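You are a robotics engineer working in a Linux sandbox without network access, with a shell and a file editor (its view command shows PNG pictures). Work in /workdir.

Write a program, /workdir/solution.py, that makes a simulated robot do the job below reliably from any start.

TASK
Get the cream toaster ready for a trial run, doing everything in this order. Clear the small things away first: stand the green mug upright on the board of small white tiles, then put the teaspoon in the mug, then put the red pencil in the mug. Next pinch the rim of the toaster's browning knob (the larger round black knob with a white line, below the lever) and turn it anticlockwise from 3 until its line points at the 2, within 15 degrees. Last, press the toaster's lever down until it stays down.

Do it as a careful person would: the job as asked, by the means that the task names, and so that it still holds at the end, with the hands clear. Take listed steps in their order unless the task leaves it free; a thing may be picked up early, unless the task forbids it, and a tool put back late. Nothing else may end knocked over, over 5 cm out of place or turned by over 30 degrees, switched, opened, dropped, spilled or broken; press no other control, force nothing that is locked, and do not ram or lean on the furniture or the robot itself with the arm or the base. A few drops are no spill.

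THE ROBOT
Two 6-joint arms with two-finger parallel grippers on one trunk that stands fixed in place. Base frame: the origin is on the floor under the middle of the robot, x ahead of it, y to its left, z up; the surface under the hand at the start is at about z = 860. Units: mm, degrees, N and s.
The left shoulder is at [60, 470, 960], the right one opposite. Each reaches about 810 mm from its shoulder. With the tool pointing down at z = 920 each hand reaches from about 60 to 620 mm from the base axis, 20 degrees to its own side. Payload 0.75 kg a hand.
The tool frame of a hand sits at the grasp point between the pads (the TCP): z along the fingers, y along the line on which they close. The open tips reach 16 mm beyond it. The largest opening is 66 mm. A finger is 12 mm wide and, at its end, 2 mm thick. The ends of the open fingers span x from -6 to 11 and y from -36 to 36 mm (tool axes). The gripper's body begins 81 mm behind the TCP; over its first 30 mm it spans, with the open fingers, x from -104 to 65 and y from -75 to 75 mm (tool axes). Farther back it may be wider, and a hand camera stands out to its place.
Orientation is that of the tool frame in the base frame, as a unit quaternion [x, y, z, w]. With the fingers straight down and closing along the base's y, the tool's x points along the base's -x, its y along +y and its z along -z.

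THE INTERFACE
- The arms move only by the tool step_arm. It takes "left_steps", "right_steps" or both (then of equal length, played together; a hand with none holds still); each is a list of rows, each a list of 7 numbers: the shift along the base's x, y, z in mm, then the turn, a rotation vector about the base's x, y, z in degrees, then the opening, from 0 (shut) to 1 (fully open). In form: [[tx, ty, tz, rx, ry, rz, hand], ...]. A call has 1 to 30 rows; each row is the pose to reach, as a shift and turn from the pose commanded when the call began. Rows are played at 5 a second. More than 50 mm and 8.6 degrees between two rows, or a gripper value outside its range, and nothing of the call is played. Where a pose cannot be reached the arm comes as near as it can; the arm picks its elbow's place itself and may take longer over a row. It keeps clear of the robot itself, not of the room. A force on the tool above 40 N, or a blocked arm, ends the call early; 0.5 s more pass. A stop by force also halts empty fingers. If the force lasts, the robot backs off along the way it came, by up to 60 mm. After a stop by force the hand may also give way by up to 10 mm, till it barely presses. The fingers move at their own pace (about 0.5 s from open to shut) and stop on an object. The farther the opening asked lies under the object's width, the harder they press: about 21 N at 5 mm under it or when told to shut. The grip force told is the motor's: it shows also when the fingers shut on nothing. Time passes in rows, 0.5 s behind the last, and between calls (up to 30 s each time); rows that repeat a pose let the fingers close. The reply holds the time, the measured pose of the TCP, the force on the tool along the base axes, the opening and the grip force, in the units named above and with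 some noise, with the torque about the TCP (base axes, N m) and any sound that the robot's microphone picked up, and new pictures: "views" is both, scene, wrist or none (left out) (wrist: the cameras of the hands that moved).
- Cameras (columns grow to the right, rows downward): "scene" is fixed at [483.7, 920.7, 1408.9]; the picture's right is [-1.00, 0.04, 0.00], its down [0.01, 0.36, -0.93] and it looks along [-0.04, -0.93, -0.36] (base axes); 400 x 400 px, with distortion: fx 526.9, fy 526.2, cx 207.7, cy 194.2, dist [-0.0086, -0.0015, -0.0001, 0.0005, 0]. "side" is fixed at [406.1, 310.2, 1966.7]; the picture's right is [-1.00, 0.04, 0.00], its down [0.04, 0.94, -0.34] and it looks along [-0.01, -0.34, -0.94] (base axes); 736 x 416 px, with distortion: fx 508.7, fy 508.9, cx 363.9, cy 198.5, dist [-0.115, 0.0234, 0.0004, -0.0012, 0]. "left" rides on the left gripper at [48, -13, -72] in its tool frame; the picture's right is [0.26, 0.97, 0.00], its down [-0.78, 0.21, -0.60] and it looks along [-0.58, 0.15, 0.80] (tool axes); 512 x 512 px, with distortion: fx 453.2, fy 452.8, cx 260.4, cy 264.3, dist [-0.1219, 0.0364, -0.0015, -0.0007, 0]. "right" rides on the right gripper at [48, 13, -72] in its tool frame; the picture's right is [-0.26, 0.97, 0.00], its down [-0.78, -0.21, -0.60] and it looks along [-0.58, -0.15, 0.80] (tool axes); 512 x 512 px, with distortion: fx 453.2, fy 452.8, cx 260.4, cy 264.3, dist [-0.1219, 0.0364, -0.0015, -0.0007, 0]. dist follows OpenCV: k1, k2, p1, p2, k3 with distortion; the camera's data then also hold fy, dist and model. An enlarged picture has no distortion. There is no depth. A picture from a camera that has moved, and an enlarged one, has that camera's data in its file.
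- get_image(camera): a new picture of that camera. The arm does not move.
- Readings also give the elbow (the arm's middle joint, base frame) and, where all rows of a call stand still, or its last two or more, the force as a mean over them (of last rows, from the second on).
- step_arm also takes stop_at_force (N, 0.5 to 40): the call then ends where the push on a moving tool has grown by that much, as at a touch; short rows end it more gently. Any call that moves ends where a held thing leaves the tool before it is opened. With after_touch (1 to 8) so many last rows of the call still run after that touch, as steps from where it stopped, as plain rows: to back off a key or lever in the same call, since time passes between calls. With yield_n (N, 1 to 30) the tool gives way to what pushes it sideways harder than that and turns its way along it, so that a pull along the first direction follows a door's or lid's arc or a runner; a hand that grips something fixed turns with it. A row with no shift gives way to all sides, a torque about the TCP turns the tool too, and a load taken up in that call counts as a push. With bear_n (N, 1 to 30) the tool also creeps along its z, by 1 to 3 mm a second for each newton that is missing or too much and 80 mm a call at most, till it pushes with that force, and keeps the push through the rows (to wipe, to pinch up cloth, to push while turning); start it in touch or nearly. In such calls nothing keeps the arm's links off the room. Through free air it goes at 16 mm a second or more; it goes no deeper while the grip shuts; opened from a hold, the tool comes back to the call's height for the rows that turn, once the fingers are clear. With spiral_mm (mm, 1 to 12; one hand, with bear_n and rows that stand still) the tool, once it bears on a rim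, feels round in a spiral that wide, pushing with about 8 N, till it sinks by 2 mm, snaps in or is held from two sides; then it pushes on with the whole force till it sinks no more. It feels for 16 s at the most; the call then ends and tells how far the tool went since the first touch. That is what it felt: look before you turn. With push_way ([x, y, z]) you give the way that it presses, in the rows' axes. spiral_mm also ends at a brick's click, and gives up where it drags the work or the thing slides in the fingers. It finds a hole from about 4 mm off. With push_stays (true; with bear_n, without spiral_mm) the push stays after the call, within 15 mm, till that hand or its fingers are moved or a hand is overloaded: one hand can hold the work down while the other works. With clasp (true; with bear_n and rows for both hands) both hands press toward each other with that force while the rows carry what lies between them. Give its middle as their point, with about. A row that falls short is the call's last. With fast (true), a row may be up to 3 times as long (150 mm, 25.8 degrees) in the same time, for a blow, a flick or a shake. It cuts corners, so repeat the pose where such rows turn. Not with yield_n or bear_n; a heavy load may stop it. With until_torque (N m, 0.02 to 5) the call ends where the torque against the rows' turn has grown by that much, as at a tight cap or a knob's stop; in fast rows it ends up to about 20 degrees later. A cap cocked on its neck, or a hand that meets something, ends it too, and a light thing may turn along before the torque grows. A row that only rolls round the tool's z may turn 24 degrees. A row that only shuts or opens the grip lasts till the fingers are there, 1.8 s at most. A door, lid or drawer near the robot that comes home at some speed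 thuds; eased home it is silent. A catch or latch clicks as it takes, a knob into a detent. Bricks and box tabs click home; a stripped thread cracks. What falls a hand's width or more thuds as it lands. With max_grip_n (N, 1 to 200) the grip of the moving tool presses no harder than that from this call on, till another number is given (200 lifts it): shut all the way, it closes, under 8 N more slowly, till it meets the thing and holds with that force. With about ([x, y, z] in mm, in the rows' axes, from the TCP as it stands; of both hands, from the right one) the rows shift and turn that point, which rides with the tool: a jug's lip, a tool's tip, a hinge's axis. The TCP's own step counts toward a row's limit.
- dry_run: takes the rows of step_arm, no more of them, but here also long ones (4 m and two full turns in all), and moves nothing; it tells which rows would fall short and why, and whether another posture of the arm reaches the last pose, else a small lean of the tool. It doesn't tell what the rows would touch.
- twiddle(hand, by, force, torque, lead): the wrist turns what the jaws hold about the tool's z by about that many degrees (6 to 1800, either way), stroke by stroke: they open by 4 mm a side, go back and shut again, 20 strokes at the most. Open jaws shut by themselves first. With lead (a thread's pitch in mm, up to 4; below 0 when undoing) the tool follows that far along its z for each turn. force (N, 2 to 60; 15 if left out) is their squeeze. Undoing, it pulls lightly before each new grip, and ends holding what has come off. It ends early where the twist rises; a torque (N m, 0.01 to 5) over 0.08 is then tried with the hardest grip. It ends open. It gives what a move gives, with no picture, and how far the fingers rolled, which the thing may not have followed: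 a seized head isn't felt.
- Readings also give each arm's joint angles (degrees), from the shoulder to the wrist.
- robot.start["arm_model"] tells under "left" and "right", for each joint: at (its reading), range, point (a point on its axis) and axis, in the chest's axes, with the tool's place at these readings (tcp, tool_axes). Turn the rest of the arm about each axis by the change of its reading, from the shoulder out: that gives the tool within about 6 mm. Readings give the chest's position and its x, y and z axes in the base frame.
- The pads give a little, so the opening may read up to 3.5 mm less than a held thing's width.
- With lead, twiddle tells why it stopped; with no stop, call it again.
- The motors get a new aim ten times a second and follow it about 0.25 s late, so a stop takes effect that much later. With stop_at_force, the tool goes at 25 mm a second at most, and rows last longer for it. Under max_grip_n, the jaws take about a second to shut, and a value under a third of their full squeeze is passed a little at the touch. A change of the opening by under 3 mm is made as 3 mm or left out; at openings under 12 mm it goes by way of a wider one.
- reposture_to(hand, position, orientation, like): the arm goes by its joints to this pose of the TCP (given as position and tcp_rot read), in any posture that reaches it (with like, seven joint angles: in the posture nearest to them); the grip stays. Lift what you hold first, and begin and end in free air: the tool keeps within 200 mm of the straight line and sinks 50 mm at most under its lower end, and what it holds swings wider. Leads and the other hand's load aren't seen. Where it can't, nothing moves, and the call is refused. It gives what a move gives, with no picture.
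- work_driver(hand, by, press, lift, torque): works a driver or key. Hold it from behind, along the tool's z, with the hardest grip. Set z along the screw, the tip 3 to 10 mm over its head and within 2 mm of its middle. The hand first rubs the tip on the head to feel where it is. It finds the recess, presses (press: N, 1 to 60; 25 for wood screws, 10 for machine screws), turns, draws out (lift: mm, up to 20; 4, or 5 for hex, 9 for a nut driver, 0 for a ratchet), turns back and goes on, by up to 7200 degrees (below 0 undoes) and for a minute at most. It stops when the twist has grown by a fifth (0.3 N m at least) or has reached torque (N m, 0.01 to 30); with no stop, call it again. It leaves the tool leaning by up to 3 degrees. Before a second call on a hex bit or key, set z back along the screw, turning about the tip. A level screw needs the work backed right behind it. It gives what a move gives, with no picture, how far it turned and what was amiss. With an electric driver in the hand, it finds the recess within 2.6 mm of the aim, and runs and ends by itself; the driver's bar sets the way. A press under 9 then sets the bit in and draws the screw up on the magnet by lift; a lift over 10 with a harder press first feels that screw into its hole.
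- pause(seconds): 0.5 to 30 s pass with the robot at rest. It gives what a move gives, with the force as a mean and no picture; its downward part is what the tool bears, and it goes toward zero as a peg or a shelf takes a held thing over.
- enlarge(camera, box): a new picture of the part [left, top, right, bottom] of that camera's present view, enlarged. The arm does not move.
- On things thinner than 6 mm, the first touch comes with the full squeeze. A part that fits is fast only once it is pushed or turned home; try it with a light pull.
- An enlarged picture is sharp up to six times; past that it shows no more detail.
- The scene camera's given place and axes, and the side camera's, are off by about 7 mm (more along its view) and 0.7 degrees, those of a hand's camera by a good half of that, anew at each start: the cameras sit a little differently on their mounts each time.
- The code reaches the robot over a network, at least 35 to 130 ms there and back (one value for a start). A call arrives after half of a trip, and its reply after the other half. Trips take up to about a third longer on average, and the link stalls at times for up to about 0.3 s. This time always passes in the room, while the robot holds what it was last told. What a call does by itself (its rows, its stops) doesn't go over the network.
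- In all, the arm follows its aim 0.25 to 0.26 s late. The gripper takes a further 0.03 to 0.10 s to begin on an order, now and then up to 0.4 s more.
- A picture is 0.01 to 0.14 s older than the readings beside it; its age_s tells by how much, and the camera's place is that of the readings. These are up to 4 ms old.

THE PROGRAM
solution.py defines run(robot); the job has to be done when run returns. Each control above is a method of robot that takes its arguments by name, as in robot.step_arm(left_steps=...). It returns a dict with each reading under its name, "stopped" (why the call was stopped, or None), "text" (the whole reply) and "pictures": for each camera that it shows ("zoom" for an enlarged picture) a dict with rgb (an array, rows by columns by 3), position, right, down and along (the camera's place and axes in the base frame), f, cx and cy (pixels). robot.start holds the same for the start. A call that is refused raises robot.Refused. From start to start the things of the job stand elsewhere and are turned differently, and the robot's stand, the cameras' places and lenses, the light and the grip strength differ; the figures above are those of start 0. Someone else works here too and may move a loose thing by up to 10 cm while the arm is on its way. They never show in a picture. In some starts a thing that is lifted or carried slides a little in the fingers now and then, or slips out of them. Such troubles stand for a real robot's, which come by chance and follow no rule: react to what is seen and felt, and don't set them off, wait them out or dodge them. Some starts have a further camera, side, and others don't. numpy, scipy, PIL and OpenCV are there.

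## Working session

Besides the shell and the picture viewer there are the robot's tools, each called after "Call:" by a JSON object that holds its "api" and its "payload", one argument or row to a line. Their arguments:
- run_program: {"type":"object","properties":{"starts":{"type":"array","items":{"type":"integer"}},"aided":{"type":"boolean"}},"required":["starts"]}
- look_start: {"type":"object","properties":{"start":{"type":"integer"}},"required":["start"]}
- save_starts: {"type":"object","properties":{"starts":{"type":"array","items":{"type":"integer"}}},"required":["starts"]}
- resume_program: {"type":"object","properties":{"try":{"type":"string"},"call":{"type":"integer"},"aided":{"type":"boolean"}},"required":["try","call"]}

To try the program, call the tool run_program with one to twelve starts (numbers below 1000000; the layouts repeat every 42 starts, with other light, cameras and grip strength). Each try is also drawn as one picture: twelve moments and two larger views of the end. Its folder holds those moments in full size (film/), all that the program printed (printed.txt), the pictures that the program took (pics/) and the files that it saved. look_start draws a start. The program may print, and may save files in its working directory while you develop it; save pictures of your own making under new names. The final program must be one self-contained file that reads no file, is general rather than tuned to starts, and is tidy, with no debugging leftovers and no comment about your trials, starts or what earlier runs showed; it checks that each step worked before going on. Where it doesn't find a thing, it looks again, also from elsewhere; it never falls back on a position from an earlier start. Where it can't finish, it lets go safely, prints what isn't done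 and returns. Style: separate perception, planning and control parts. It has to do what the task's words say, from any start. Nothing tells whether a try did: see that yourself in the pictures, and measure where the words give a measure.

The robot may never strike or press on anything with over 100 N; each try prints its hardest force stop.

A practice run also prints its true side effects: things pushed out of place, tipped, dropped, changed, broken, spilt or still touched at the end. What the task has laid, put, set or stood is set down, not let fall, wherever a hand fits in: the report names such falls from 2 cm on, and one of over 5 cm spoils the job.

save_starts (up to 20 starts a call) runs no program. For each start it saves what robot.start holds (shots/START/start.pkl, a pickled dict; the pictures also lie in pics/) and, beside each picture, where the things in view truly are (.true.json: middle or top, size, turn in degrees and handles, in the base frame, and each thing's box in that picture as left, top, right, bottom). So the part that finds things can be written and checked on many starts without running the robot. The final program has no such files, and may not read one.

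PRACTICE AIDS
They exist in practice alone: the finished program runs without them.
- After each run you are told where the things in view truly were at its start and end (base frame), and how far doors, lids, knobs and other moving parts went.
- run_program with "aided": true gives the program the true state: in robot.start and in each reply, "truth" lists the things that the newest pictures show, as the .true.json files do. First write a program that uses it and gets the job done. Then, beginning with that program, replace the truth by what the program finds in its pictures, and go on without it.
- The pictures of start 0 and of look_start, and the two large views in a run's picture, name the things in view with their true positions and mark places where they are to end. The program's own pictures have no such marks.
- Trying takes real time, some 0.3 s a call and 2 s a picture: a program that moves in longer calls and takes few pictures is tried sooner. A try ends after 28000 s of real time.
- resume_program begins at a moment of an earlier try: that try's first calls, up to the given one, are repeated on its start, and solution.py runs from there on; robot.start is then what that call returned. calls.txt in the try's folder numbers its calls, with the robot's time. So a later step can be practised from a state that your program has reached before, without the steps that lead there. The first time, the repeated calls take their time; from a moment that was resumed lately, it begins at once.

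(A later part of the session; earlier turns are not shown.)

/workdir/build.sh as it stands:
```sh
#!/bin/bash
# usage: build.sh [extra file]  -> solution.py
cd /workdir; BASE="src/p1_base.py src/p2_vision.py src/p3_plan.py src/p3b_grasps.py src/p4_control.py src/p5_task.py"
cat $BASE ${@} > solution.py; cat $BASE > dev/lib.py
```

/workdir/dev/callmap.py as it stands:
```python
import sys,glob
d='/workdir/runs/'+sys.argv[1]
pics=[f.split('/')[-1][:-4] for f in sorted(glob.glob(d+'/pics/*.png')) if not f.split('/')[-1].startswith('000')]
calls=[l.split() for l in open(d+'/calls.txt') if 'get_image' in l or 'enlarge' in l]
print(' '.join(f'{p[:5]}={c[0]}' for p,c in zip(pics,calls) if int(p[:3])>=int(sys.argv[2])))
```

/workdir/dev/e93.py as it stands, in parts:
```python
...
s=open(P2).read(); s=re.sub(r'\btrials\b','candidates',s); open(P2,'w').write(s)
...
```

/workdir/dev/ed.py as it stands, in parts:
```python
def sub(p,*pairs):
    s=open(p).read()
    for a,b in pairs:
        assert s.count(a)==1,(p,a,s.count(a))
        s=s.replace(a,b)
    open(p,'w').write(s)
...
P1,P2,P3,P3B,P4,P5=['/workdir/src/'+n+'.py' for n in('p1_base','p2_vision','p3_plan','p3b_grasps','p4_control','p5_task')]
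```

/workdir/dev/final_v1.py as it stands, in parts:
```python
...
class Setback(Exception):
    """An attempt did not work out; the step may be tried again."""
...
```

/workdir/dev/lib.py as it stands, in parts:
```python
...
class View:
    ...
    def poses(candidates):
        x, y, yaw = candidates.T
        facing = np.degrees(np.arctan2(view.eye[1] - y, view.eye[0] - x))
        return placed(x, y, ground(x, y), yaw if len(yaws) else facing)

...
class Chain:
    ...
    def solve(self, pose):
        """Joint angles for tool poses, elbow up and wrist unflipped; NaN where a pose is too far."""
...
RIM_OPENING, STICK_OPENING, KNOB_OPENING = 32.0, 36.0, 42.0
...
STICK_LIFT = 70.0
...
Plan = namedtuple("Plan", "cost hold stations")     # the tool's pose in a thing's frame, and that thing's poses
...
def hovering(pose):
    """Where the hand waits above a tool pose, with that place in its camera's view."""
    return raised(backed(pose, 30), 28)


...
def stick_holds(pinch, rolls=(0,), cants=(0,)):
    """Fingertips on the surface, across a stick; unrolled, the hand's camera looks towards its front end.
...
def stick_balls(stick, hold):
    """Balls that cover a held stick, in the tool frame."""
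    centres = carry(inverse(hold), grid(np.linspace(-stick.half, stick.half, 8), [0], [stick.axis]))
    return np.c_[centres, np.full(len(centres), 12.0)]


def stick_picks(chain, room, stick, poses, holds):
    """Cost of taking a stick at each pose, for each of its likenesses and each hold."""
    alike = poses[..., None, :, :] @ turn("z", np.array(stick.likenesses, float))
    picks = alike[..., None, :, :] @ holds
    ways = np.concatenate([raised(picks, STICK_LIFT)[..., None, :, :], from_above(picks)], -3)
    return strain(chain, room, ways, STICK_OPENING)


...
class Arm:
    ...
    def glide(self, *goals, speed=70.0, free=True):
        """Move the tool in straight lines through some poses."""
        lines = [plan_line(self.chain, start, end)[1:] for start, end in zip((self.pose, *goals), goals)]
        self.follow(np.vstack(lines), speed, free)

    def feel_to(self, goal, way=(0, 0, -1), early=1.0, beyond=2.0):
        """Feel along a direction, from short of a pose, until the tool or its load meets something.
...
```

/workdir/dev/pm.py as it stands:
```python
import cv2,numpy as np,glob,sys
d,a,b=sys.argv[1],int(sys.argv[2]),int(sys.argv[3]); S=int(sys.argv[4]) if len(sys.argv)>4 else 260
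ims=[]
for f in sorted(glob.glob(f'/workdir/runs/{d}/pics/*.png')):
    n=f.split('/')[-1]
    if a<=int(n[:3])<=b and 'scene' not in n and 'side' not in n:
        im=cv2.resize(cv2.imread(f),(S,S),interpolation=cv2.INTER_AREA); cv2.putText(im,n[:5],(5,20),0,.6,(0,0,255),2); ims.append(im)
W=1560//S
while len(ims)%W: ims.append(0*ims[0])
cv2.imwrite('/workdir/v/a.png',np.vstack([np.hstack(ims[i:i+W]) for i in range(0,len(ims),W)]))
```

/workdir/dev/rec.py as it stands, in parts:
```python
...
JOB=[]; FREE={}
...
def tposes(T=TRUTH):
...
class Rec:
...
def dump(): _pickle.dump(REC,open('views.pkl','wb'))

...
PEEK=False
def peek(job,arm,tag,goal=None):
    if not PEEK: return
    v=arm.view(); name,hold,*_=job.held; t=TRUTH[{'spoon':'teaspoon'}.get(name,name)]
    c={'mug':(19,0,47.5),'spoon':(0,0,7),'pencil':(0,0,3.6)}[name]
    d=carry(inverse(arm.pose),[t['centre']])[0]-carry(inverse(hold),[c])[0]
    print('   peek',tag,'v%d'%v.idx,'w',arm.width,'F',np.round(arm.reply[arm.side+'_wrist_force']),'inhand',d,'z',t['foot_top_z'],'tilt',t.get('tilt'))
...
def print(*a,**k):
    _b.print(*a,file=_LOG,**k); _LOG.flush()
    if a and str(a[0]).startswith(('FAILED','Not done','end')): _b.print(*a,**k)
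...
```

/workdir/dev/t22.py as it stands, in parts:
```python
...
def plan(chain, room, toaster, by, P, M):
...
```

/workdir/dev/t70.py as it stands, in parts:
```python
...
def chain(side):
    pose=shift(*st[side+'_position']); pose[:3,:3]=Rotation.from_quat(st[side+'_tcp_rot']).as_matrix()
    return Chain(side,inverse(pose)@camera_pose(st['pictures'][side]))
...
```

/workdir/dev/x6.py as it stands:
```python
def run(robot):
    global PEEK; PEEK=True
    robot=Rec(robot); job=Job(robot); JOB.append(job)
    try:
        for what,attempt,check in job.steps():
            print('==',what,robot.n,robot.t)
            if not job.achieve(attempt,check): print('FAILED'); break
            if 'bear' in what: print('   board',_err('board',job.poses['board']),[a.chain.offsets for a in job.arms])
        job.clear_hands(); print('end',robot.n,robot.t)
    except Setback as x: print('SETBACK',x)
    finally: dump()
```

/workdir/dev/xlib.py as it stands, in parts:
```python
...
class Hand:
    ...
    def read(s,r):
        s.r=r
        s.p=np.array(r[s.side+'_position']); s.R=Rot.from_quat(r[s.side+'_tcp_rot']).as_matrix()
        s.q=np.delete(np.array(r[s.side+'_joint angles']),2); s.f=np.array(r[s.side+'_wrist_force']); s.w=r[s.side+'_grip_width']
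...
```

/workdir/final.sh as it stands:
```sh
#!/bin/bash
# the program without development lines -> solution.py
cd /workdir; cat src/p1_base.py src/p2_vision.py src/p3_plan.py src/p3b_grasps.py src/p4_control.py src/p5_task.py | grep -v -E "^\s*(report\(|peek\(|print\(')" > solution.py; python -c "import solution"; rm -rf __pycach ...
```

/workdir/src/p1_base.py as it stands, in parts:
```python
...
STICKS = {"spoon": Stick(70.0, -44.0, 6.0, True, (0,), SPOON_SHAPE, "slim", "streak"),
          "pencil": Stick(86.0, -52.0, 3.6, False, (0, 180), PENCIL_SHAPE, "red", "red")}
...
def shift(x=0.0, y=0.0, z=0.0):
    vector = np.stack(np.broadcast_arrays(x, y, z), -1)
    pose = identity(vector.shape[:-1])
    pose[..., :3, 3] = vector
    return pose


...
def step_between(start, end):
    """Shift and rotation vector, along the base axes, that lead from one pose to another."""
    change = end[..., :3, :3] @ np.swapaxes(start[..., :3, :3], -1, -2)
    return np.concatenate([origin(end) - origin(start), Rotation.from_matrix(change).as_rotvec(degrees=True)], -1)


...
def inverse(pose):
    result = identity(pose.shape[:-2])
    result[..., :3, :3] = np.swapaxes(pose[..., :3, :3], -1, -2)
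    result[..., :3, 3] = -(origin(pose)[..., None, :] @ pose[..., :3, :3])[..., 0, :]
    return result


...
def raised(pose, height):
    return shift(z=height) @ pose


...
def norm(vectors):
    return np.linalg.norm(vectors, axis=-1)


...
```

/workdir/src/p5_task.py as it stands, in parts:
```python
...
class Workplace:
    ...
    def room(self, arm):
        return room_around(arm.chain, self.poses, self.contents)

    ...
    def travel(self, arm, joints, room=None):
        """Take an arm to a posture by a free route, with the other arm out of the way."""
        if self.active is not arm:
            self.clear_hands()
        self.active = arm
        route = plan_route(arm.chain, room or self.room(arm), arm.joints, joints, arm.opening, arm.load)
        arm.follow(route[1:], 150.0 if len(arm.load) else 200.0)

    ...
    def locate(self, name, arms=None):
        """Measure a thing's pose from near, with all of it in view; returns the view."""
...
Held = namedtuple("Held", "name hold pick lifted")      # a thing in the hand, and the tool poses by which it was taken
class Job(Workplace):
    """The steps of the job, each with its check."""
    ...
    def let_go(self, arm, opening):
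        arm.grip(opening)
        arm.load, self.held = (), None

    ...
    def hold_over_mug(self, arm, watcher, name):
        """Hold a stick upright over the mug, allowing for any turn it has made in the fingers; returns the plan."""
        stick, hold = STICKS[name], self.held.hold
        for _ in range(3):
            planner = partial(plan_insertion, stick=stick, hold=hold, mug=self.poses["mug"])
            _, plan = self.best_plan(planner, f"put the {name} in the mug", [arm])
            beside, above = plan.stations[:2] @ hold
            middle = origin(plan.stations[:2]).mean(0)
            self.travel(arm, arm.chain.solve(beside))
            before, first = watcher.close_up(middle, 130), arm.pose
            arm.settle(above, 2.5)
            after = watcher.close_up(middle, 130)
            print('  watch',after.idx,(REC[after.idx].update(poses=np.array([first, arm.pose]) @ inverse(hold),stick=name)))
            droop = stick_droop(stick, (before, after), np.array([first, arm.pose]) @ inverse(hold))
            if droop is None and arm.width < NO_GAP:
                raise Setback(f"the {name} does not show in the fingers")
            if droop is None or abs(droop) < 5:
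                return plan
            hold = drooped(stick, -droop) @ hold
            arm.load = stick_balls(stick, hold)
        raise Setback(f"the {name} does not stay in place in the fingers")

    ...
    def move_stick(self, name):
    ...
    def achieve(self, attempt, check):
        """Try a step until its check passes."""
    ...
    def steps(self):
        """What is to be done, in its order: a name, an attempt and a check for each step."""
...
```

View /workdir/v/a.png

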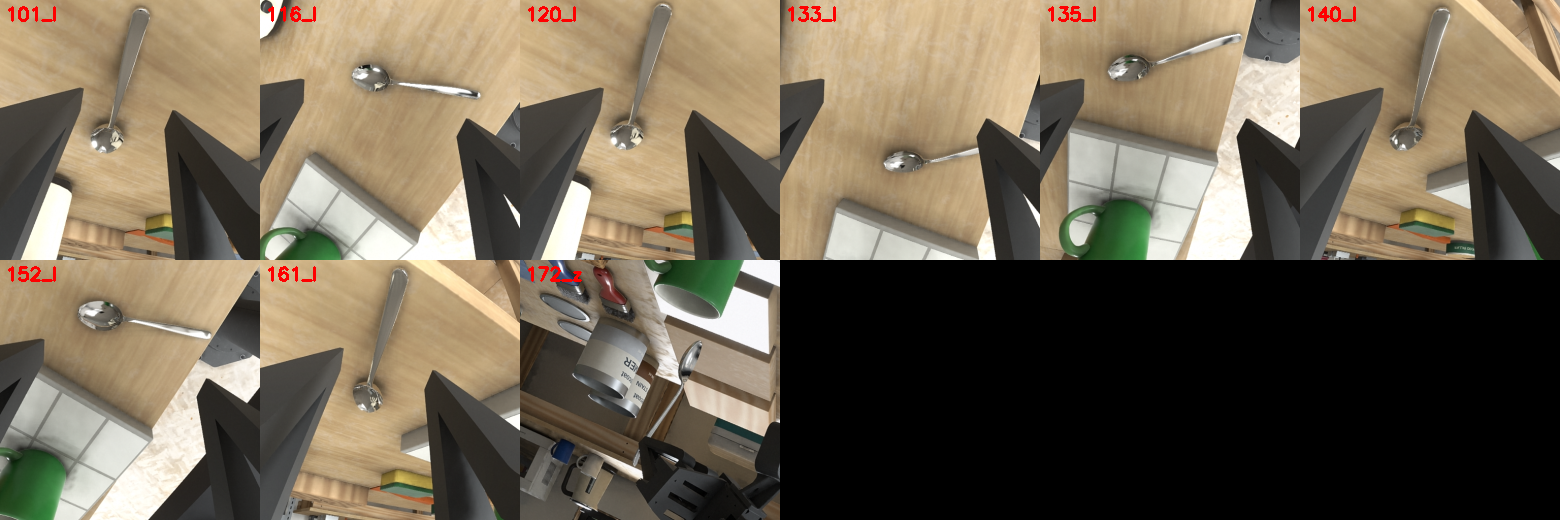

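```bash
cd /workdir && cat > dev/mk11.py <<'EOF'
import sys,pickle,numpy as np
run,mode=sys.argv[1:3]
REC=pickle.load(open(f'/workdir/runs/{run}/views.pkl','rb'))
cal={}
for r in REC:
    if 'side' in r: cal[r['side']]=(r['offsets'].tolist(),r['mount'].tolist()); T=r['truth']
    if 'side' in r and r['truth'].get('mug',{}).get('foot_top_z',[0])[0]>875 and 'toaster browning dial' in r['truth'] and len(cal)==2: break
T={k:T[k] for k in('mug','tile sample board','toaster browning dial')}
open('/workdir/dev/x11.py','w').write(f'''
CAL={cal!r}
T0={T!r}
MODE={mode!r}
def run(robot):
    global PEEK; PEEK=True
    start=dict(robot.start); pics={{}}
    for c in ('scene','right','left'):
        r=robot.get_image(camera=c); pics[c]=r['pictures'][c]
    start['pictures']=pics; start['truth']=r['truth']
    robot=Rec(robot); robot.start=start; job=Job(robot); JOB.append(job)
    for a in job.arms: a.chain.offsets,a.chain.mount=map(np.array,CAL[a.side])
    job.poses.update(tposes(T0)); lying=tposes()['spoon']; job.poses['spoon']=lying
    arm=job.active=job.arms[0]; arm.opening=0.0
    print('start width',arm.width,TRUTH['teaspoon'])
    real=job.take_stick; first=[True]
    def take(a,name,plan):
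        if not first: return real(a,name,plan)
        first.pop(); assert a is arm
        pick=plan.stations[0]@plan.hold
        print('resumed; pick off by',step_between(pick,arm.pose))
        arm.load=stick_balls(STICKS[name],plan.hold); job.held=Held(name,plan.hold,arm.pose,raised(arm.pose,STICK_LIFT))
        arm.glide(job.held.lifted); peek(job,arm,'lifted')
    job.take_stick=take
    def go_on():
        name='spoon'
        if MODE=='relay':
            hold=inverse(lying)@arm.pose
            take(arm,name,Plan(0,hold,[lying]))
            place=shift(10,-70)@job.held.pick
            job.travel(arm,arm.chain.solve(raised(place,STICK_LIFT))); arm.feel_to(place); job.let_go(arm,STICK_OPENING)
            job.poses[name]=place@inverse(hold); arm.glide(raised(place,28),hovering(place))
            job.locate(name); print('laid',TRUTH['teaspoon']); job.move_stick(name)
        else:
            job.locate=lambda *a,**k:(job.__dict__.pop('locate'),None)[1]
            job.move_stick(name)
    tries=[go_on]
    try:
        print('ok',job.achieve(lambda:(tries.pop() if tries else partial(job.move_stick,'spoon'))(),partial(job.stick_in_mug,'spoon')))
        print('end',robot.n,robot.t)
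    finally: dump()
''')
EOF
python dev/mk11.py 057_start173 direct && ./build.sh dev/rec.py dev/x6.py dev/x11.py && python -c "import solution" && rm -f log.txt
```

```text
(no output)
```

Call:
{"api": "resume_program", "payload": {
  "try": "051_start173",
  "call": 101,
  "aided": true
}}

```text
start 173: the program ran to its end; ended at 361 s after 79 calls; force stops 0; side effects: none; picture: runs/058_start173/film.png
truly, at the start (base frame, mm): mug middle [752.0, 201.0, 907.0], turned -81.0 degrees; tile sample board middle [433.0, 341.0, 871.0], turned -96.0 degrees; teaspoon middle [436.0, 68.0, 867.0], turned 20.0 degrees; pencil middle [448.0, -98.0, 864.0], turned 15.0 degrees; toaster browning dial middle [602.0, 4.0, 898.0], turned to 100.0 degrees (shut 0.0, open 250.0); toaster lever middle [711.0, 34.0, 986.0], slid to -0.0 (shut 0.0, open 76.0); toaster cancel button middle [605.0, 64.0, 898.0], slid to -0.0 (shut 0.0, open 2.0)
truly, at the end (base frame, mm): mug middle [452.0, 336.0, 930.0], turned -38.0 degrees; tile sample board middle [433.0, 341.0, 871.0], turned -96.0 degrees; teaspoon middle [457.0, 362.0, 955.0], turned -152.0 degrees; pencil middle [448.0, -98.0, 864.0], turned 15.0 degrees; toaster browning dial middle [602.0, 4.0, 898.0], turned to 100.0 degrees (shut 0.0, open 250.0); toaster lever middle [711.0, 34.0, 986.0], slid to -0.0 (shut 0.0, open 76.0); grout sponge middle [670.0, 334.0, 876.0]; toaster cancel button middle [605.0, 64.0, 898.0], slid to -0.0 (shut 0.0, open 2.0); marked panel middle [470.0, 624.0, 875.0], turned -90.0 degrees
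truly, parts that move: toaster browning dial turns from 0 (shut) to 250 (open) degrees: 100 at the start, 100 to 100 on the way, 100 at the end; toaster lever slides from 0 (shut) to 76 (open) mm: -0 at the start, -0 to -0 on the way, -0 at the end; toaster cancel button slides from 0 (shut) to 2 (open) mm: -0 at the start, -0 to -0 on the way, -0 at the end; vacuum lifter plunger slides from 0 (shut) to 20 (open) mm: -0 at the start, -0 to -0 on the way, -0 at the end; vacuum release button slides from 0 (shut) to 4 (open) mm: -0 at the start, -0 to -0 on the way, -0 at the end
end 76 361.1
```

```bash
cd /workdir && cut -c1-220 runs/058_start173/log.txt
```

```text
start width 0.0 {'name': 'teaspoon', 'centre': [400.0, 122.0, 867.0], 'size': [140.0, 29.0, 14.0], 'yaw': 22.0, 'tilt': 13, 'foot_top_z': [857.0, 878.0], 'handles': [[382.0, 115.0, 867.0]], 'n': 0}
  plan put the spoon in the mug left 26 tilt 20 lean 0 [ 59.  27.  90. -23.  62.  92.]
resumed; pick off by [ 31.1 -48.9   0.9  -0.    0.2  -1.9]
   peek lifted v1 w 0.0 F [  0.   2. -10.] inhand [34.7 57.1 61.5] z [857.0, 878.0] tilt 13
  plan put the spoon in the mug left 16 tilt 20 lean 85 [ 52. -12. 109. -66.  80. -87.]
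  watch 3 None
   droop 14.0 slide 0.0 aside 8.0 fit 0.02 at0 0.01
Setback: the spoon does not show in the fingers.
    feel -8.0 3.2 -10.7
    feel -4.0 3.3 -7.4
    feel 0.0 4.3 -3.1
    feel 4.0 3.1 0.0
    feel 8.0 0.1 0.1
    eased -1.4 [-12.3, 18.5, -1.1]
   see mug v4l 0.78 d299 el56 [-1.2  2.1  0.   6.9]
  inside spoon 0.04 False
  inside spoon 0.19 False
  inside spoon 0.2 False
   see spoon v7l 0.82 d265 el68 [-3.4  5.6  0.   2.3]
   see spoon v8l 0.86 d249 el77 [-2.   4.4  0.   2.5]
  plan put the spoon in the mug left 26 tilt 20 lean 0 [ 59.  27.  90. -22.  63.  94.]
    feel 3.0 0.2 -0.4
    feel 7.0 -0.0 -0.4
    eased -0.5 [1.5, -6.3, 9.6]
  width 7.6
   peek lifted v10 w 7.6 F [ -1.   1. -10.] inhand [ 0.  -5.4  0.2] z [924.0, 946.0] tilt 14
  plan put the spoon in the mug left 16 tilt 20 lean 85 [ 51. -11. 110. -66.  78. -85.]
  watch 12 None
   droop -9.0 slide -8.0 aside -9.0 fit 0.55 at0 0.52
  plan put the spoon in the mug left 18 tilt 13 lean 80 [ 50. -11. 112. -69.  77. -84.]
  watch 14 None
   droop 7.0 slide 0.0 aside -4.0 fit 0.52 at0 0.44
  plan put the spoon in the mug left 16 tilt 21 lean 90 [ 54. -11. 113. -71.  81. -81.]
  watch 16 None
   droop -2.0 slide 0.0 aside -4.0 fit 0.47 at0 0.47
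   see confirm mug v17s 0.78 d1080 el32 [13.7 -5.1  0.   0.6]
   peek above v18 w 7.6 F [ 3.  0. -9.] inhand [ 1.1  4.1 -0.2] z [1007.0, 1148.0] tilt 91
  lowered spoon -0.6
   peek inside v19 w 7.6 F [-0. -2.  7.] inhand [0.7 4.  0. ] z [889.0, 1030.0] tilt 91
   see mug v20l 0.71 d303 el66 [-1.9  1.5  0.   2.5]
  inside spoon 0.92 True
ok True
end 76 361.1
```

```bash
cd /workdir && cat > solution.py <<'EOF'
def show(tag,r): print(tag,[(t['centre'],t['yaw'],t['tilt']) for t in r['truth'] if t['name']=='teaspoon'], r.get('left_grip_width'),r.get('left_gripper_force'),r.get('left_position'),r.get('stopped'))
def run(robot):
    print(robot.start['left_position'],robot.start['left_grip_width'])
    show('before',robot.get_image(camera='left'))
    show('soft',robot.step_arm(left_steps=[[0]*7]*3,views='wrist',max_grip_n=7))
    show('hard',robot.step_arm(left_steps=[[0]*7]*3,views='wrist',max_grip_n=200))
    show('lift',robot.step_arm(left_steps=[[0,0,z,0,0,0,0] for z in(15,30,45,60,60)],views='wrist'))
EOF
```

```text
(no output)
```

Call:
{"api": "resume_program", "payload": {
  "try": "051_start173",
  "call": 100,
  "aided": true
}}

```text
start 173: the program ran to its end; ended at 246 s after 4 calls; force stops 0; side effects: none; picture: runs/059_start173/film.png
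truly, at the start (base frame, mm): mug middle [752.0, 201.0, 907.0], turned -81.0 degrees; tile sample board middle [433.0, 341.0, 871.0], turned -96.0 degrees; teaspoon middle [436.0, 68.0, 867.0], turned 20.0 degrees; pencil middle [448.0, -98.0, 864.0], turned 15.0 degrees; toaster browning dial middle [602.0, 4.0, 898.0], turned to 100.0 degrees (shut 0.0, open 250.0); toaster lever middle [711.0, 34.0, 986.0], slid to -0.0 (shut 0.0, open 76.0); toaster cancel button middle [605.0, 64.0, 898.0], slid to -0.0 (shut 0.0, open 2.0)
truly, at the end (base frame, mm): mug middle [452.0, 336.0, 930.0], turned -38.0 degrees; tile sample board middle [433.0, 341.0, 871.0], turned -96.0 degrees; teaspoon middle [400.0, 122.0, 867.0], turned 22.0 degrees; pencil middle [448.0, -98.0, 864.0], turned 15.0 degrees; toaster browning dial middle [602.0, 4.0, 898.0], turned to 100.0 degrees (shut 0.0, open 250.0); toaster lever middle [711.0, 34.0, 986.0], slid to -0.0 (shut 0.0, open 76.0); toaster cancel button middle [605.0, 64.0, 898.0], slid to -0.0 (shut 0.0, open 2.0); toaster middle [742.0, 34.0, 955.0], turned -90.0 degrees; grout sponge middle [670.0, 334.0, 876.0]
truly, parts that move: toaster browning dial turns from 0 (shut) to 250 (open) degrees: 100 at the start, 100 to 100 on the way, 100 at the end; toaster lever slides from 0 (shut) to 76 (open) mm: -0 at the start, -0 to -0 on the way, -0 at the end; toaster cancel button slides from 0 (shut) to 2 (open) mm: -0 at the start, -0 to -0 on the way, -0 at the end; vacuum lifter plunger slides from 0 (shut) to 20 (open) mm: -0 at the start, -0 to -0 on the way, -0 at the end; vacuum release button slides from 0 (shut) to 4 (open) mm: -0 at the start, -0 to -0 on the way, -0 at the end
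[386.1, 50.9, 878.8] 35.9
before [([400.0, 122.0, 867.0], 22.0, 13)] None None None None
soft [([400.0, 122.0, 867.0], 22.0, 13)] 0.0 25.9 [386.1, 50.9, 878.8] None
hard [([400.0, 122.0, 867.0], 22.0, 13)] 0.0 25.6 [386.1, 50.9, 878.8] None
lift [([400.0, 122.0, 867.0], 22.0, 13)] 0.0 26.0 [385.4, 54.6, 913.4] None
```

```bash
cd /workdir && ls runs | tail -3 && python dev/mk11.py 057_start172 relay && ./build.sh dev/rec.py dev/x6.py dev/x11.py && python -c "import solution" && rm -f log.txt
```

```text
057_start175
058_start173
059_start173
```

Call:
{"api": "resume_program", "payload": {
  "try": "051_start172",
  "call": 236,
  "aided": true
}}

```text
start 172: the program ran to its end; ended at 638 s after 74 calls; force stops 0; side effects: none; picture: runs/060_start172/film.png
truly, at the start (base frame, mm): mug middle [604.0, 103.0, 907.0], turned -111.0 degrees; tile sample board middle [420.0, 236.0, 871.0], turned -90.0 degrees; teaspoon middle [366.0, -41.0, 867.0], turned 27.0 degrees; pencil middle [361.0, -242.0, 864.0], turned -164.0 degrees; toaster browning dial middle [551.0, -94.0, 898.0], turned to 100.0 degrees (shut 0.0, open 250.0); toaster lever middle [661.0, -64.0, 986.0], slid to -0.0 (shut 0.0, open 76.0); marked panel middle [420.0, 526.0, 875.0], turned -90.0 degrees; MDF panel middle [420.0, 816.0, 875.0], turned -90.0 degrees; toaster cancel button middle [555.0, -34.0, 898.0], slid to -0.0 (shut 0.0, open 2.0)
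truly, at the end (base frame, mm): mug middle [399.0, 238.0, 930.0], turned 173.0 degrees; tile sample board middle [420.0, 236.0, 871.0], turned -90.0 degrees; teaspoon middle [441.0, 230.0, 955.0], turned -172.0 degrees; pencil middle [361.0, -242.0, 864.0], turned -164.0 degrees; toaster browning dial middle [551.0, -94.0, 898.0], turned to 100.0 degrees (shut 0.0, open 250.0); toaster lever middle [661.0, -64.0, 986.0], slid to -0.0 (shut 0.0, open 76.0); grout sponge middle [620.0, 236.0, 876.0]; marked panel middle [420.0, 526.0, 875.0], turned -90.0 degrees; toaster cancel button middle [555.0, -34.0, 898.0], slid to -0.0 (shut 0.0, open 2.0)
truly, parts that move: toaster browning dial turns from 0 (shut) to 250 (open) degrees: 100 at the start, 100 to 100 on the way, 100 at the end; toaster lever slides from 0 (shut) to 76 (open) mm: -0 at the start, -0 to -0 on the way, -0 at the end; toaster cancel button slides from 0 (shut) to 2 (open) mm: -0 at the start, -0 to -0 on the way, -0 at the end; vacuum lifter plunger slides from 0 (shut) to 20 (open) mm: -0 at the start, -0 to -0 on the way, -0 at the end
end 71 638.1
```

```bash
cd /workdir && cut -c1-200 $(ls -d runs/*_start172 | tail -1)/log.txt | grep -v -E "feel|eased"
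```

```text
start width 0.0 {'name': 'teaspoon', 'centre': [430.0, 71.0, 876.0], 'size': [140.0, 29.0, 14.0], 'yaw': -138.0, 'tilt': 93, 'foot_top_z': [859.0, 893.0], 'handles': [[445.0, 83.0, 876.0]], 'n': 0}
resumed; pick off by [ 0. -0.  0. -0.  0. -0.]
   peek lifted v1 w 0.0 F [-4.  3. -9.] inhand [ 2.1 -0.3 -9. ] z [928.0, 961.0] tilt 93
Setback: the goal is out of the arm's reach.
   see spoon v2l 0.77 d249 el76 [ 0.1  4.7  0.  -1. ]
  plan shift the spoon left 64 tilt 20 lean 0 [ 40.  46.  56.  20.  79. -96.]
  plan shift the spoon left 64 tilt 20 lean 0 [ 40.  46.  56.  20.  79. -96.]
  width 4.6
   peek lifted v5 w 4.6 F [-3.  2. -9.] inhand [-2.6  3.   2. ] z [924.0, 947.0] tilt 17
   see spoon v6l 0.89 d256 el77 [-0.5  2.9  0.  -0.6]
  plan put the spoon in the mug left 28 tilt 20 lean 0 [ 46.  33.  80.   6.  48. -16.]
  width 7.3
   peek lifted v8 w 7.3 F [ 0. -0. -9.] inhand [-2.4 -0.7  0.5] z [926.0, 949.0] tilt 19
  plan put the spoon in the mug left 15 tilt 20 lean 85 [ 63. -10. 104. -65.  73. -94.]
  watch 10 None
   droop 4.0 slide -8.0 aside 2.0 fit 0.66 at0 0.66
   see confirm mug v11s 0.71 d1009 el25 [ -3.6 -10.    0.   44.7]
   peek above v12 w 7.1 F [-9. 11. -7.] inhand [2.3 4.5 1.4] z [1034.0, 1176.0] tilt 87
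  lowered spoon 0.0
   peek inside v13 w 7.1 F [ 1. -2.  5.] inhand [1.4 4.3 0.3] z [916.0, 1058.0] tilt 87
   see mug v14l 0.71 d341 el72 [-3.5  3.8  0.   0.9]
  inside spoon 0.92 True
ok True
end 71 638.1
```

```bash
cd /workdir && sed -i "s/r\['truth'\].get('mug',{}).get('foot_top_z',\[0\])\[0\]>875/875<r['truth'].get('mug',{}).get('foot_top_z',[0])[0]<885/" dev/mk11.py && python dev/mk11.py 057_start173 direct && grep T0= dev/x11.py | cut -c1-200 && ./build.sh dev/rec.py dev/x6.py dev/x11.py && python -c "import solution" && rm -f log.txt
```

```text
T0={'mug': {'name': 'mug', 'centre': [450.0, 335.0, 931.0], 'size': [116.0, 78.0, 95.0], 'yaw': -39.0, 'tilt': 3, 'foot_top_z': [881.0, 981.0], 'handles': [[492.0, 301.0, 939.0]], 'n': 60}, 'tile samp
```

Call:
{"api": "resume_program", "payload": {
  "try": "051_start173",
  "call": 119,
  "aided": true
}}

```text
start 173: the program ran to its end; ended at 370 s after 64 calls; force stops 0; side effects: none; picture: runs/061_start173/film.png
truly, at the start (base frame, mm): mug middle [752.0, 201.0, 907.0], turned -81.0 degrees; tile sample board middle [433.0, 341.0, 871.0], turned -96.0 degrees; teaspoon middle [436.0, 68.0, 867.0], turned 20.0 degrees; pencil middle [448.0, -98.0, 864.0], turned 15.0 degrees; toaster browning dial middle [602.0, 4.0, 898.0], turned to 100.0 degrees (shut 0.0, open 250.0); toaster lever middle [711.0, 34.0, 986.0], slid to -0.0 (shut 0.0, open 76.0); toaster cancel button middle [605.0, 64.0, 898.0], slid to -0.0 (shut 0.0, open 2.0)
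truly, at the end (base frame, mm): mug middle [452.0, 336.0, 930.0], turned -38.0 degrees; tile sample board middle [433.0, 341.0, 871.0], turned -96.0 degrees; teaspoon middle [460.0, 354.0, 954.0], turned -155.0 degrees; pencil middle [448.0, -98.0, 864.0], turned 15.0 degrees; toaster browning dial middle [602.0, 4.0, 898.0], turned to 100.0 degrees (shut 0.0, open 250.0); toaster lever middle [711.0, 34.0, 986.0], slid to -0.0 (shut 0.0, open 76.0); toaster cancel button middle [605.0, 64.0, 898.0], slid to -0.0 (shut 0.0, open 2.0); grout sponge middle [670.0, 334.0, 876.0]; marked panel middle [470.0, 624.0, 875.0], turned -90.0 degrees
truly, parts that move: toaster browning dial turns from 0 (shut) to 250 (open) degrees: 100 at the start, 100 to 100 on the way, 100 at the end; toaster lever slides from 0 (shut) to 76 (open) mm: -0 at the start, -0 to -0 on the way, -0 at the end; toaster cancel button slides from 0 (shut) to 2 (open) mm: -0 at the start, -0 to -0 on the way, -0 at the end
end 61 370.1
```

```bash
cd /workdir && cut -c1-200 $(ls -d runs/*_start173 | tail -1)/log.txt | grep -v -E "feel|eased"
```

```text
start width 0.0 {'name': 'teaspoon', 'centre': [401.0, 122.0, 867.0], 'size': [140.0, 29.0, 14.0], 'yaw': 19.0, 'tilt': 18, 'foot_top_z': [856.0, 879.0], 'handles': [[382.0, 115.0, 867.0]], 'n': 0}
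  plan put the spoon in the mug left 26 tilt 20 lean 0 [ 59.  26.  92. -23.  60.  89.]
resumed; pick off by [-0.4 -0.1  5.7 -0.6 -0.5  5.2]
   peek lifted v1 w 0.0 F [  0.   1. -10.] inhand [24.7 -2.4 69.4] z [856.0, 879.0] tilt 18
  plan put the spoon in the mug left 16 tilt 20 lean 85 [ 52. -11. 110. -66.  79. -85.]
  watch 3 None
   droop -17.0 slide -8.0 aside 5.0 fit 0.01 at0 0.00
Setback: the spoon does not show in the fingers.
   see mug v4l 0.77 d320 el58 [-1.4  2.1  0.   0.4]
  inside spoon 0.05 False
  inside spoon 0.27 False
  inside spoon 0.35 False
   see spoon v7l 0.86 d258 el79 [-2.9  3.2  0.  -1.4]
  plan put the spoon in the mug left 26 tilt 20 lean 0 [ 58.  20. 102. -23.  52.  78.]
  width 7.6
   peek lifted v9 w 7.6 F [ -0.   1. -10.] inhand [-1.1 -3.7  0.9] z [920.0, 947.0] tilt 23
  plan put the spoon in the mug left 16 tilt 20 lean 85 [ 51. -11. 110. -66.  78. -85.]
  watch 11 None
   droop 4.0 slide 0.0 aside 6.0 fit 0.86 at0 0.85
   see confirm mug v12s 0.78 d1080 el32 [13.7 -5.1  0.   0.6]
   peek above v13 w 7.6 F [-3. -2.  5.] inhand [0.4 4.5 1.3] z [1004.0, 1146.0] tilt 87
  lowered spoon 0.0
   peek inside v14 w 7.6 F [ 2. -1.  7.] inhand [0.8 5.3 1.4] z [888.0, 1030.0] tilt 88
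   see mug v15l 0.77 d285 el58 [-1.7  1.8  0.   4. ]
  inside spoon 1.0 True
ok True
end 61 370.1
```

```bash
cd /workdir && python dev/callmap.py 051_start175 80 | cut -c1-330; sed -n '72,150p' runs/051_start175/calls.txt | awk '{printf "%s:%.1f%s ", $1,$2-t,substr($4,1,1); t=$2}'; echo;  python dev/pm.py 051_start175 90 176 195
```

```text
081_l=62 083_l=64 085_l=66 092_l=72 105_l=83 113_l=90 123_l=98 127_l=102 130_l=104 138_l=111 158_l=129 165_l=135 176_z=145 178_z=147 179_s=148 186_l=155 188_l=157 189_s=158 191_l=160 193_l=162 195_l=164 200_r=168 204_r=172 224_r=190 230_l=195 244_l=208 246_l=210 251_l=215 261_z=224 263_z=226 264_s=227 271_l=234 275_r=238 295_r=2
72:173.2g 73:1.7s 74:1.7s 75:1.1s 76:1.0s 77:1.1s 78:1.4s 79:1.5s 80:2.2s 81:4.1s 82:1.4s 83:0.2g 84:3.9s 85:1.7s 86:6.6s 87:1.3s 88:1.9s 89:1.7s 90:0.1g 91:9.3s 92:3.9s 93:1.7s 94:1.0s 95:6.7s 96:3.3s 97:1.6s 98:0.1g 99:1.9s 100:2.0s 101:2.0s 102:0.2g 103:4.6s 104:0.2g 105:6.9s 106:1.8s 107:1.7s 108:1.0s 109:1.1s 110:1.1s 111:0.2g 112:1.7s 113:1.6s 114:1.1s 115:1.1s 116:1.0s 117:1.5s 118:2.3s 119:3.9s 120:2.8s 121:1.1s 122:1.1s 123:1.0s 124:1.1s 125:1.4s 126:2.1s 127:3.2s 128:1.4s 129:0.2g 130:5.8s 131:6.7s 132:2.9s 133:1.5s 134:1.0s 135:0.2g 136:1.7s 137:1.7s 138:1.0s 139:1.1s 140:1.1s 141:1.4s 142:2.3s 143:6.8s 144:2.8s 145:0.2e 146:1.3s 147:0.2e 148:0.3g 149:2.1s 150:3.1s 
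```

View /workdir/v/a.png

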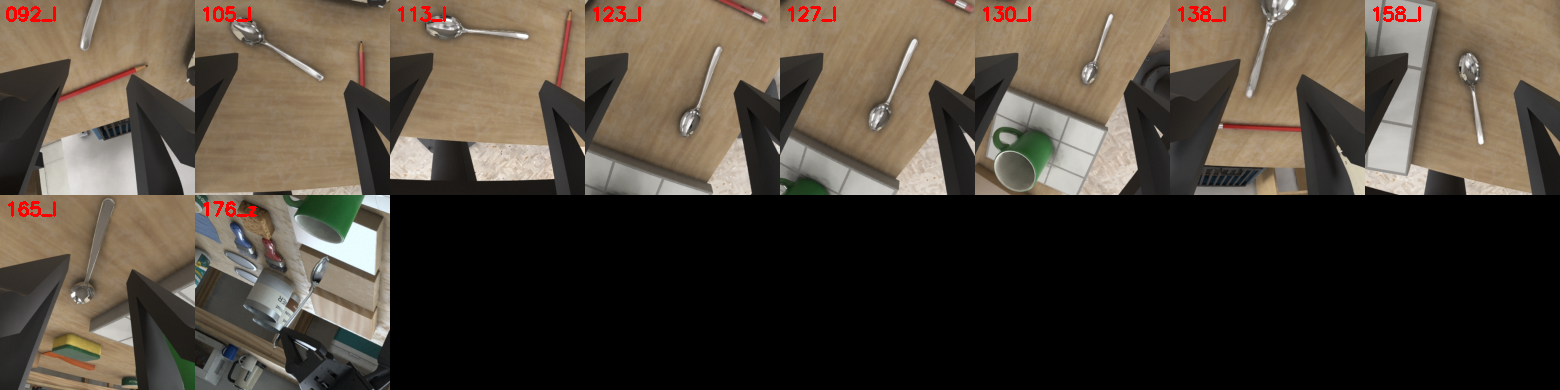

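```bash
cd /workdir && cat > dev/x12.py <<'EOF'

def run(robot):
    global PEEK; PEEK=True
    robot=Rec(robot); job=Job(robot); JOB.append(job)
    real=job.take_stick; todo=[1]
    def take(arm,name,plan):
        if not todo or len(plan.stations)<3: return real(arm,name,plan)
        todo.pop(); s=STICKS[name]
        holds,_=stick_holds(s.pinch); k=norm((holds-plan.hold).reshape(len(holds),-1)).argmin()
        opts=[stick_holds(s.pinch,cants=(c,))[0][k] for c in(44,-44,36,-36)]
        costs=[stick_picks(arm.chain,job.room(arm),s,plan.stations[0],h[None]).min() for h in opts]
        print('canted',costs)
        real(arm,name,plan._replace(hold=opts[next(i for i,c in enumerate(costs) if c<150)]))
        job.held=job.held._replace(hold=plan.hold); arm.load=stick_balls(s,plan.hold)
    job.take_stick=take
    try:
        for what,attempt,check in job.steps():
            print('==',what,robot.n,robot.t)
            if not job.achieve(attempt,check): print('FAILED'); break
            if 'spoon' in what: break
        print('end',robot.n,robot.t)
    finally: dump()
EOF
./build.sh dev/rec.py dev/x6.py dev/x12.py && python -c "import solution" && rm -f log.txt
```

```text
(no output)
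```

Call:
{"api": "run_program", "payload": {
  "starts": [174,176,179],
  "aided": true
}}

```text
start 174: the program ran to its end; ended at 347 s after 168 calls; force stops 1, the hardest at 40 N; side effects: none; picture: runs/062_start174/film.png
truly, at the start (base frame, mm): mug middle [602.0, 82.0, 907.0], turned 29.0 degrees; tile sample board middle [359.0, 217.0, 871.0], turned -88.0 degrees; teaspoon middle [438.0, 23.0, 867.0], turned 25.0 degrees; pencil middle [422.0, -166.0, 864.0], turned 47.0 degrees; toaster browning dial middle [552.0, -120.0, 898.0], turned to 100.0 degrees (shut 0.0, open 250.0); toaster lever middle [661.0, -90.0, 986.0], slid to -0.0 (shut 0.0, open 76.0); marked panel middle [420.0, 500.0, 875.0], turned -90.0 degrees; toaster cancel button middle [555.0, -60.0, 898.0], slid to -0.0 (shut 0.0, open 2.0)
truly, at the end (base frame, mm): mug middle [374.0, 207.0, 930.0], turned -30.0 degrees; tile sample board middle [359.0, 217.0, 871.0], turned -88.0 degrees; teaspoon middle [332.0, 209.0, 957.0], turned 15.0 degrees; pencil middle [422.0, -166.0, 864.0], turned 47.0 degrees; toaster browning dial middle [552.0, -120.0, 898.0], turned to 100.0 degrees (shut 0.0, open 250.0); toaster lever middle [661.0, -90.0, 986.0], slid to -0.0 (shut 0.0, open 76.0); toaster cancel button middle [555.0, -60.0, 898.0], slid to -0.0 (shut 0.0, open 2.0); grout sponge middle [620.0, 210.0, 876.0]; marked panel middle [420.0, 500.0, 875.0], turned -90.0 degrees
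truly, parts that move: toaster browning dial turns from 0 (shut) to 250 (open) degrees: 100 at the start, 100 to 100 on the way, 100 at the end; toaster lever slides from 0 (shut) to 76 (open) mm: -0 at the start, -0 to -0 on the way, -0 at the end; toaster cancel button slides from 0 (shut) to 2 (open) mm: -0 at the start, -0 to -0 on the way, -0 at the end; vacuum lifter plunger slides from 0 (shut) to 20 (open) mm: -0 at the start, -0 to -0 on the way, -0 at the end
end 168 346.6

start 176: the program ran to its end; ended at 326 s after 169 calls; force stops 0; side effects: none; picture: runs/062_start176/film.png
truly, at the start (base frame, mm): mug middle [520.0, 120.0, 907.0], turned 99.0 degrees; tile sample board middle [350.0, 250.0, 871.0], turned -90.0 degrees; teaspoon middle [406.0, -88.0, 867.0], turned -96.0 degrees; pencil middle [318.0, -232.0, 864.0], turned 57.0 degrees; toaster browning dial middle [481.0, -80.0, 898.0], turned to 100.0 degrees (shut 0.0, open 250.0); toaster lever middle [591.0, -50.0, 986.0], slid to -0.0 (shut 0.0, open 76.0); toaster cancel button middle [485.0, -20.0, 898.0], slid to -0.0 (shut 0.0, open 2.0); toaster middle [622.0, -50.0, 955.0], turned -90.0 degrees; grout sponge middle [550.0, 250.0, 876.0]
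truly, at the end (base frame, mm): mug middle [359.0, 258.0, 930.0], turned 36.0 degrees; tile sample board middle [350.0, 250.0, 871.0], turned -90.0 degrees; teaspoon middle [367.0, 254.0, 954.0], turned -170.0 degrees; pencil middle [318.0, -232.0, 864.0], turned 57.0 degrees; toaster browning dial middle [481.0, -80.0, 898.0], turned to 100.0 degrees (shut 0.0, open 250.0); toaster lever middle [591.0, -50.0, 986.0], slid to -0.0 (shut 0.0, open 76.0); grout sponge middle [550.0, 250.0, 876.0]; marked panel middle [350.0, 540.0, 875.0], turned -90.0 degrees; toaster cancel button middle [485.0, -20.0, 898.0], slid to -0.0 (shut 0.0, open 2.0)
truly, parts that move: toaster browning dial turns from 0 (shut) to 250 (open) degrees: 100 at the start, 100 to 100 on the way, 100 at the end; toaster lever slides from 0 (shut) to 76 (open) mm: -0 at the start, -0 to -0 on the way, -0 at the end; toaster cancel button slides from 0 (shut) to 2 (open) mm: -0 at the start, -0 to -0 on the way, -0 at the end; vacuum lifter plunger slides from 0 (shut) to 20 (open) mm: -0 at the start, -0 to -0 on the way, -0 at the end
end 169 326.1

start 179: the program ran to its end; ended at 326 s after 174 calls; force stops 0; side effects: none; picture: runs/062_start179/film.png
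truly, at the start (base frame, mm): mug middle [668.0, 177.0, 907.0], turned -25.0 degrees; tile sample board middle [421.0, 301.0, 871.0], turned -91.0 degrees; teaspoon middle [408.0, 39.0, 867.0], turned 65.0 degrees; pencil middle [414.0, -155.0, 864.0], turned -66.0 degrees; toaster browning dial middle [525.0, -30.0, 898.0], turned to 100.0 degrees (shut 0.0, open 250.0); toaster lever middle [634.0, 0.0, 986.0], slid to -0.0 (shut 0.0, open 76.0); grout sponge middle [593.0, 300.0, 876.0]
truly, at the end (base frame, mm): mug middle [436.0, 310.0, 930.0], turned 34.0 degrees; tile sample board middle [421.0, 301.0, 871.0], turned -91.0 degrees; teaspoon middle [406.0, 290.0, 952.0], turned 57.0 degrees; pencil middle [414.0, -155.0, 864.0], turned -66.0 degrees; toaster browning dial middle [525.0, -30.0, 898.0], turned to 100.0 degrees (shut 0.0, open 250.0); toaster lever middle [634.0, 0.0, 986.0], slid to -0.0 (shut 0.0, open 76.0); toaster cancel button middle [528.0, 30.0, 898.0], slid to -0.0 (shut 0.0, open 2.0); grout sponge middle [593.0, 300.0, 876.0]; toaster middle [665.0, 0.0, 955.0], turned -90.0 degrees; marked panel middle [393.0, 590.0, 875.0], turned -90.0 degrees
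truly, parts that move: toaster browning dial turns from 0 (shut) to 250 (open) degrees: 100 at the start, 100 to 100 on the way, 100 at the end; toaster lever slides from 0 (shut) to 76 (open) mm: -0 at the start, -0 to -0 on the way, -0 at the end; toaster cancel button slides from 0 (shut) to 2 (open) mm: -0 at the start, -0 to -0 on the way, -0 at the end; vacuum lifter plunger slides from 0 (shut) to 20 (open) mm: -0 at the start, -0 to -0 on the way, -0 at the end; vacuum release button slides from 0 (shut) to 4 (open) mm: -0 at the start, -0 to -0 on the way, -0 at the end
end 174 325.5
```

```bash
cd /workdir && for d in $(ls -d runs/* | tail -3); do echo "## $d"; sed -n '/== putting the spoon/,$p' $d/log.txt | grep -E "canted|width|peek|droop|Setback|SLIP|inside spoon|lowered|MOVED mug" | sed 's/np.float64//g' | cut -c1-130; done
```

```text
## runs/062_start174
canted [(inf), (inf), (28.788204252116657), (inf)]
  width 0.0
   peek lifted v20 w 0.0 F [ 0. -0. -8.] inhand [ 22.6 -42.6  52.7] z [856.0, 879.0] tilt 18
   droop -20.0 slide 0.0 aside -29.0 fit 0.02 at0 0.01
Setback: the spoon does not show in the fingers.
  inside spoon 0.17 False
  inside spoon 0.23 False
  inside spoon 0.29 False
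  width 7.6
   SLIP spoon [390.3, 8.7, 951.7] [('mug', [374.0, 207.0, 930.0], 0), ('teaspoon', [396.0, 36.0, 868.0], 176), ('pencil', [422.0, 
Setback: the left arm reports: stopped in row 8 (left hand): the held thing left the tool; the commanded pose is now the measured 
  inside spoon 0.08 False
  inside spoon 0.25 False
  inside spoon 0.27 False
  width 6.2
   peek lifted v34 w 6.0 F [  0.   2. -11.] inhand [-0.  -3.  -2.4] z [923.0, 953.0] tilt 168
   droop 6.0 slide 0.0 aside 4.0 fit 0.60 at0 0.58
   droop 1.0 slide 0.0 aside 5.0 fit 0.60 at0 0.60
   peek above v40 w 5.6 F [-2. 10. -4.] inhand [-0.5  3.2 -1.3] z [1005.0, 1145.0] tilt 91
  lowered spoon -0.4
   peek inside v41 w 5.6 F [-3. -3.  8.] inhand [-0.2  3.1 -0.9] z [889.0, 1030.0] tilt 92
  inside spoon 0.8 True
## runs/062_start176
  width 4.2
   peek lifted v21 w 1.7 F [ -1.  -2. -10.] inhand [ 3.9  0.7 -7.3] z [927.0, 964.0] tilt 77
canted [(inf), (inf), (28.154871075937198), (27.7207717726982)]
  width 0.0
   peek lifted v25 w 0.0 F [-0. -0. -9.] inhand [ 17.5 -33.9  58.6] z [857.0, 878.0] tilt 13
   droop 30.0 slide -8.0 aside 3.0 fit 0.02 at0 0.00
Setback: the spoon does not show in the fingers.
  inside spoon 0.18 False
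  inside spoon 0.29 False
  inside spoon 0.31 False
  width 7.3
   peek lifted v33 w 7.3 F [-0.  0. -9.] inhand [-2.2  0.9  1. ] z [925.0, 947.0] tilt 13
   droop 1.0 slide 0.0 aside 3.0 fit 0.91 at0 0.91
   peek above v37 w 7.3 F [  3. -14.   3.] inhand [5.  3.7 4.4] z [1010.0, 1152.0] tilt 86
  lowered spoon -0.8
   peek inside v38 w 7.3 F [ 1. -0.  7.] inhand [6.1 5.1 3.8] z [891.0, 1032.0] tilt 87
  inside spoon 0.9 True
## runs/062_start179
  width 6.3
   peek lifted v21 w 6.3 F [ 1. -0. -7.] inhand [-2.5  0.8 -2.7] z [931.0, 945.0] tilt 0
canted [(inf), (inf), (inf), (32.15611902839661)]
  width 0.0
   peek lifted v24 w 0.0 F [  1.  -1. -10.] inhand [17.7 42.1 53.5] z [857.0, 878.0] tilt 13
   droop 18.0 slide 0.0 aside 2.0 fit 0.05 at0 0.03
Setback: the spoon does not show in the fingers.
  inside spoon 0.11 False
  inside spoon 0.3 False
  inside spoon 0.43 False
  width 7.8
   peek lifted v32 w 1.5 F [ 1. -3. -7.] inhand [-0.5 -1.   2.1] z [914.0, 956.0] tilt 87
   droop -8.0 slide -8.0 aside -9.0 fit 0.55 at0 0.46
   droop -6.0 slide -8.0 aside -13.0 fit 0.39 at0 0.38
   droop 1.0 slide -8.0 aside -11.0 fit 0.53 at0 0.53
   peek above v40 w 1.5 F [ 4. -2. -6.] inhand [ 2.2 -5.1  1.3] z [1005.0, 1146.0] tilt 100
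  lowered spoon -0.7
   peek inside v41 w 1.5 F [ 2. -2.  7.] inhand [ 3.1 -6.1  2.2] z [888.0, 1029.0] tilt 100
  inside spoon 0.54 True
```

```bash
cd /workdir && grep -h "inside spoon .* False" runs/0[3-6]*/log.txt | awk '{print $3}' | sort -n | tail -8 | tr '\n' ' '; echo; grep -c "self.brought.discard" src/p5_task.py; python - <<'EOF'
import sys; sys.path.insert(0,'dev')
from ed import *
if 'self.brought.discard' not in open(P5).read():
    sub(P5,('''                raise Setback(f"the {name} does not show in the fingers")
''','''                self.brought.discard(name)
                raise Setback(f"the {name} does not show in the fingers")
'''))
EOF
./final.sh && cp solution.py dev/final_v2.py && diff dev/final_v1.py solution.py; awk 'length>120' solution.py | wc -l; grep -n -E "print\(|open\(|truth|pickle" solution.py
```

```text
0.29 0.3 0.31 0.31 0.34 0.35 0.39 0.43 
0
1849 solution.py
59,63c59,64
< # Half a stick's length, where along it to pinch, the height of its axis, the yaws under which it looks the same,
< # and the cues by which it shows on the bench and inside the mug.
< Stick = namedtuple("Stick", "half pinch axis likenesses shape cue cue_inside")
< STICKS = {"spoon": Stick(70.0, -44.0, 6.0, (0,), SPOON_SHAPE, "slim", "streak"),
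<           "pencil": Stick(86.0, -52.0, 3.6, (0, 180), PENCIL_SHAPE, "red", "red")}
---
> # Half a stick's length, where along it to pinch, the height of its axis, whether it is so flat that on edge it leaves
> # no gap between the pads, the yaws under which it looks the same, and the cues by which it shows on the bench and
> # inside the mug.
> Stick = namedtuple("Stick", "half pinch axis flat likenesses shape cue cue_inside")
> STICKS = {"spoon": Stick(70.0, -44.0, 6.0, True, (0,), SPOON_SHAPE, "slim", "streak"),
>           "pencil": Stick(86.0, -52.0, 3.6, False, (0, 180), PENCIL_SHAPE, "red", "red")}
1519c1520,1521
< ATTEMPTS = 5
---
> ATTEMPTS = 8
> NO_GAP = 1.5                # an opening under this does not tell whether the fingers hold anything
1612c1614
<         self.pinch(arm, name, 1.5, 13)
---
>         self.pinch(arm, name, -np.inf if STICKS[name].flat else NO_GAP, 13)
1665a1668,1670
>             if droop is None and arm.width < NO_GAP:
>                 self.brought.discard(name)
>                 raise Setback(f"the {name} does not show in the fingers")
0
1818:                print(f"Setback: {trouble}.")
1849:    print("Not done: " + "; ".join(step[0] for step in steps) + "." if steps else "The toaster is ready.")
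```

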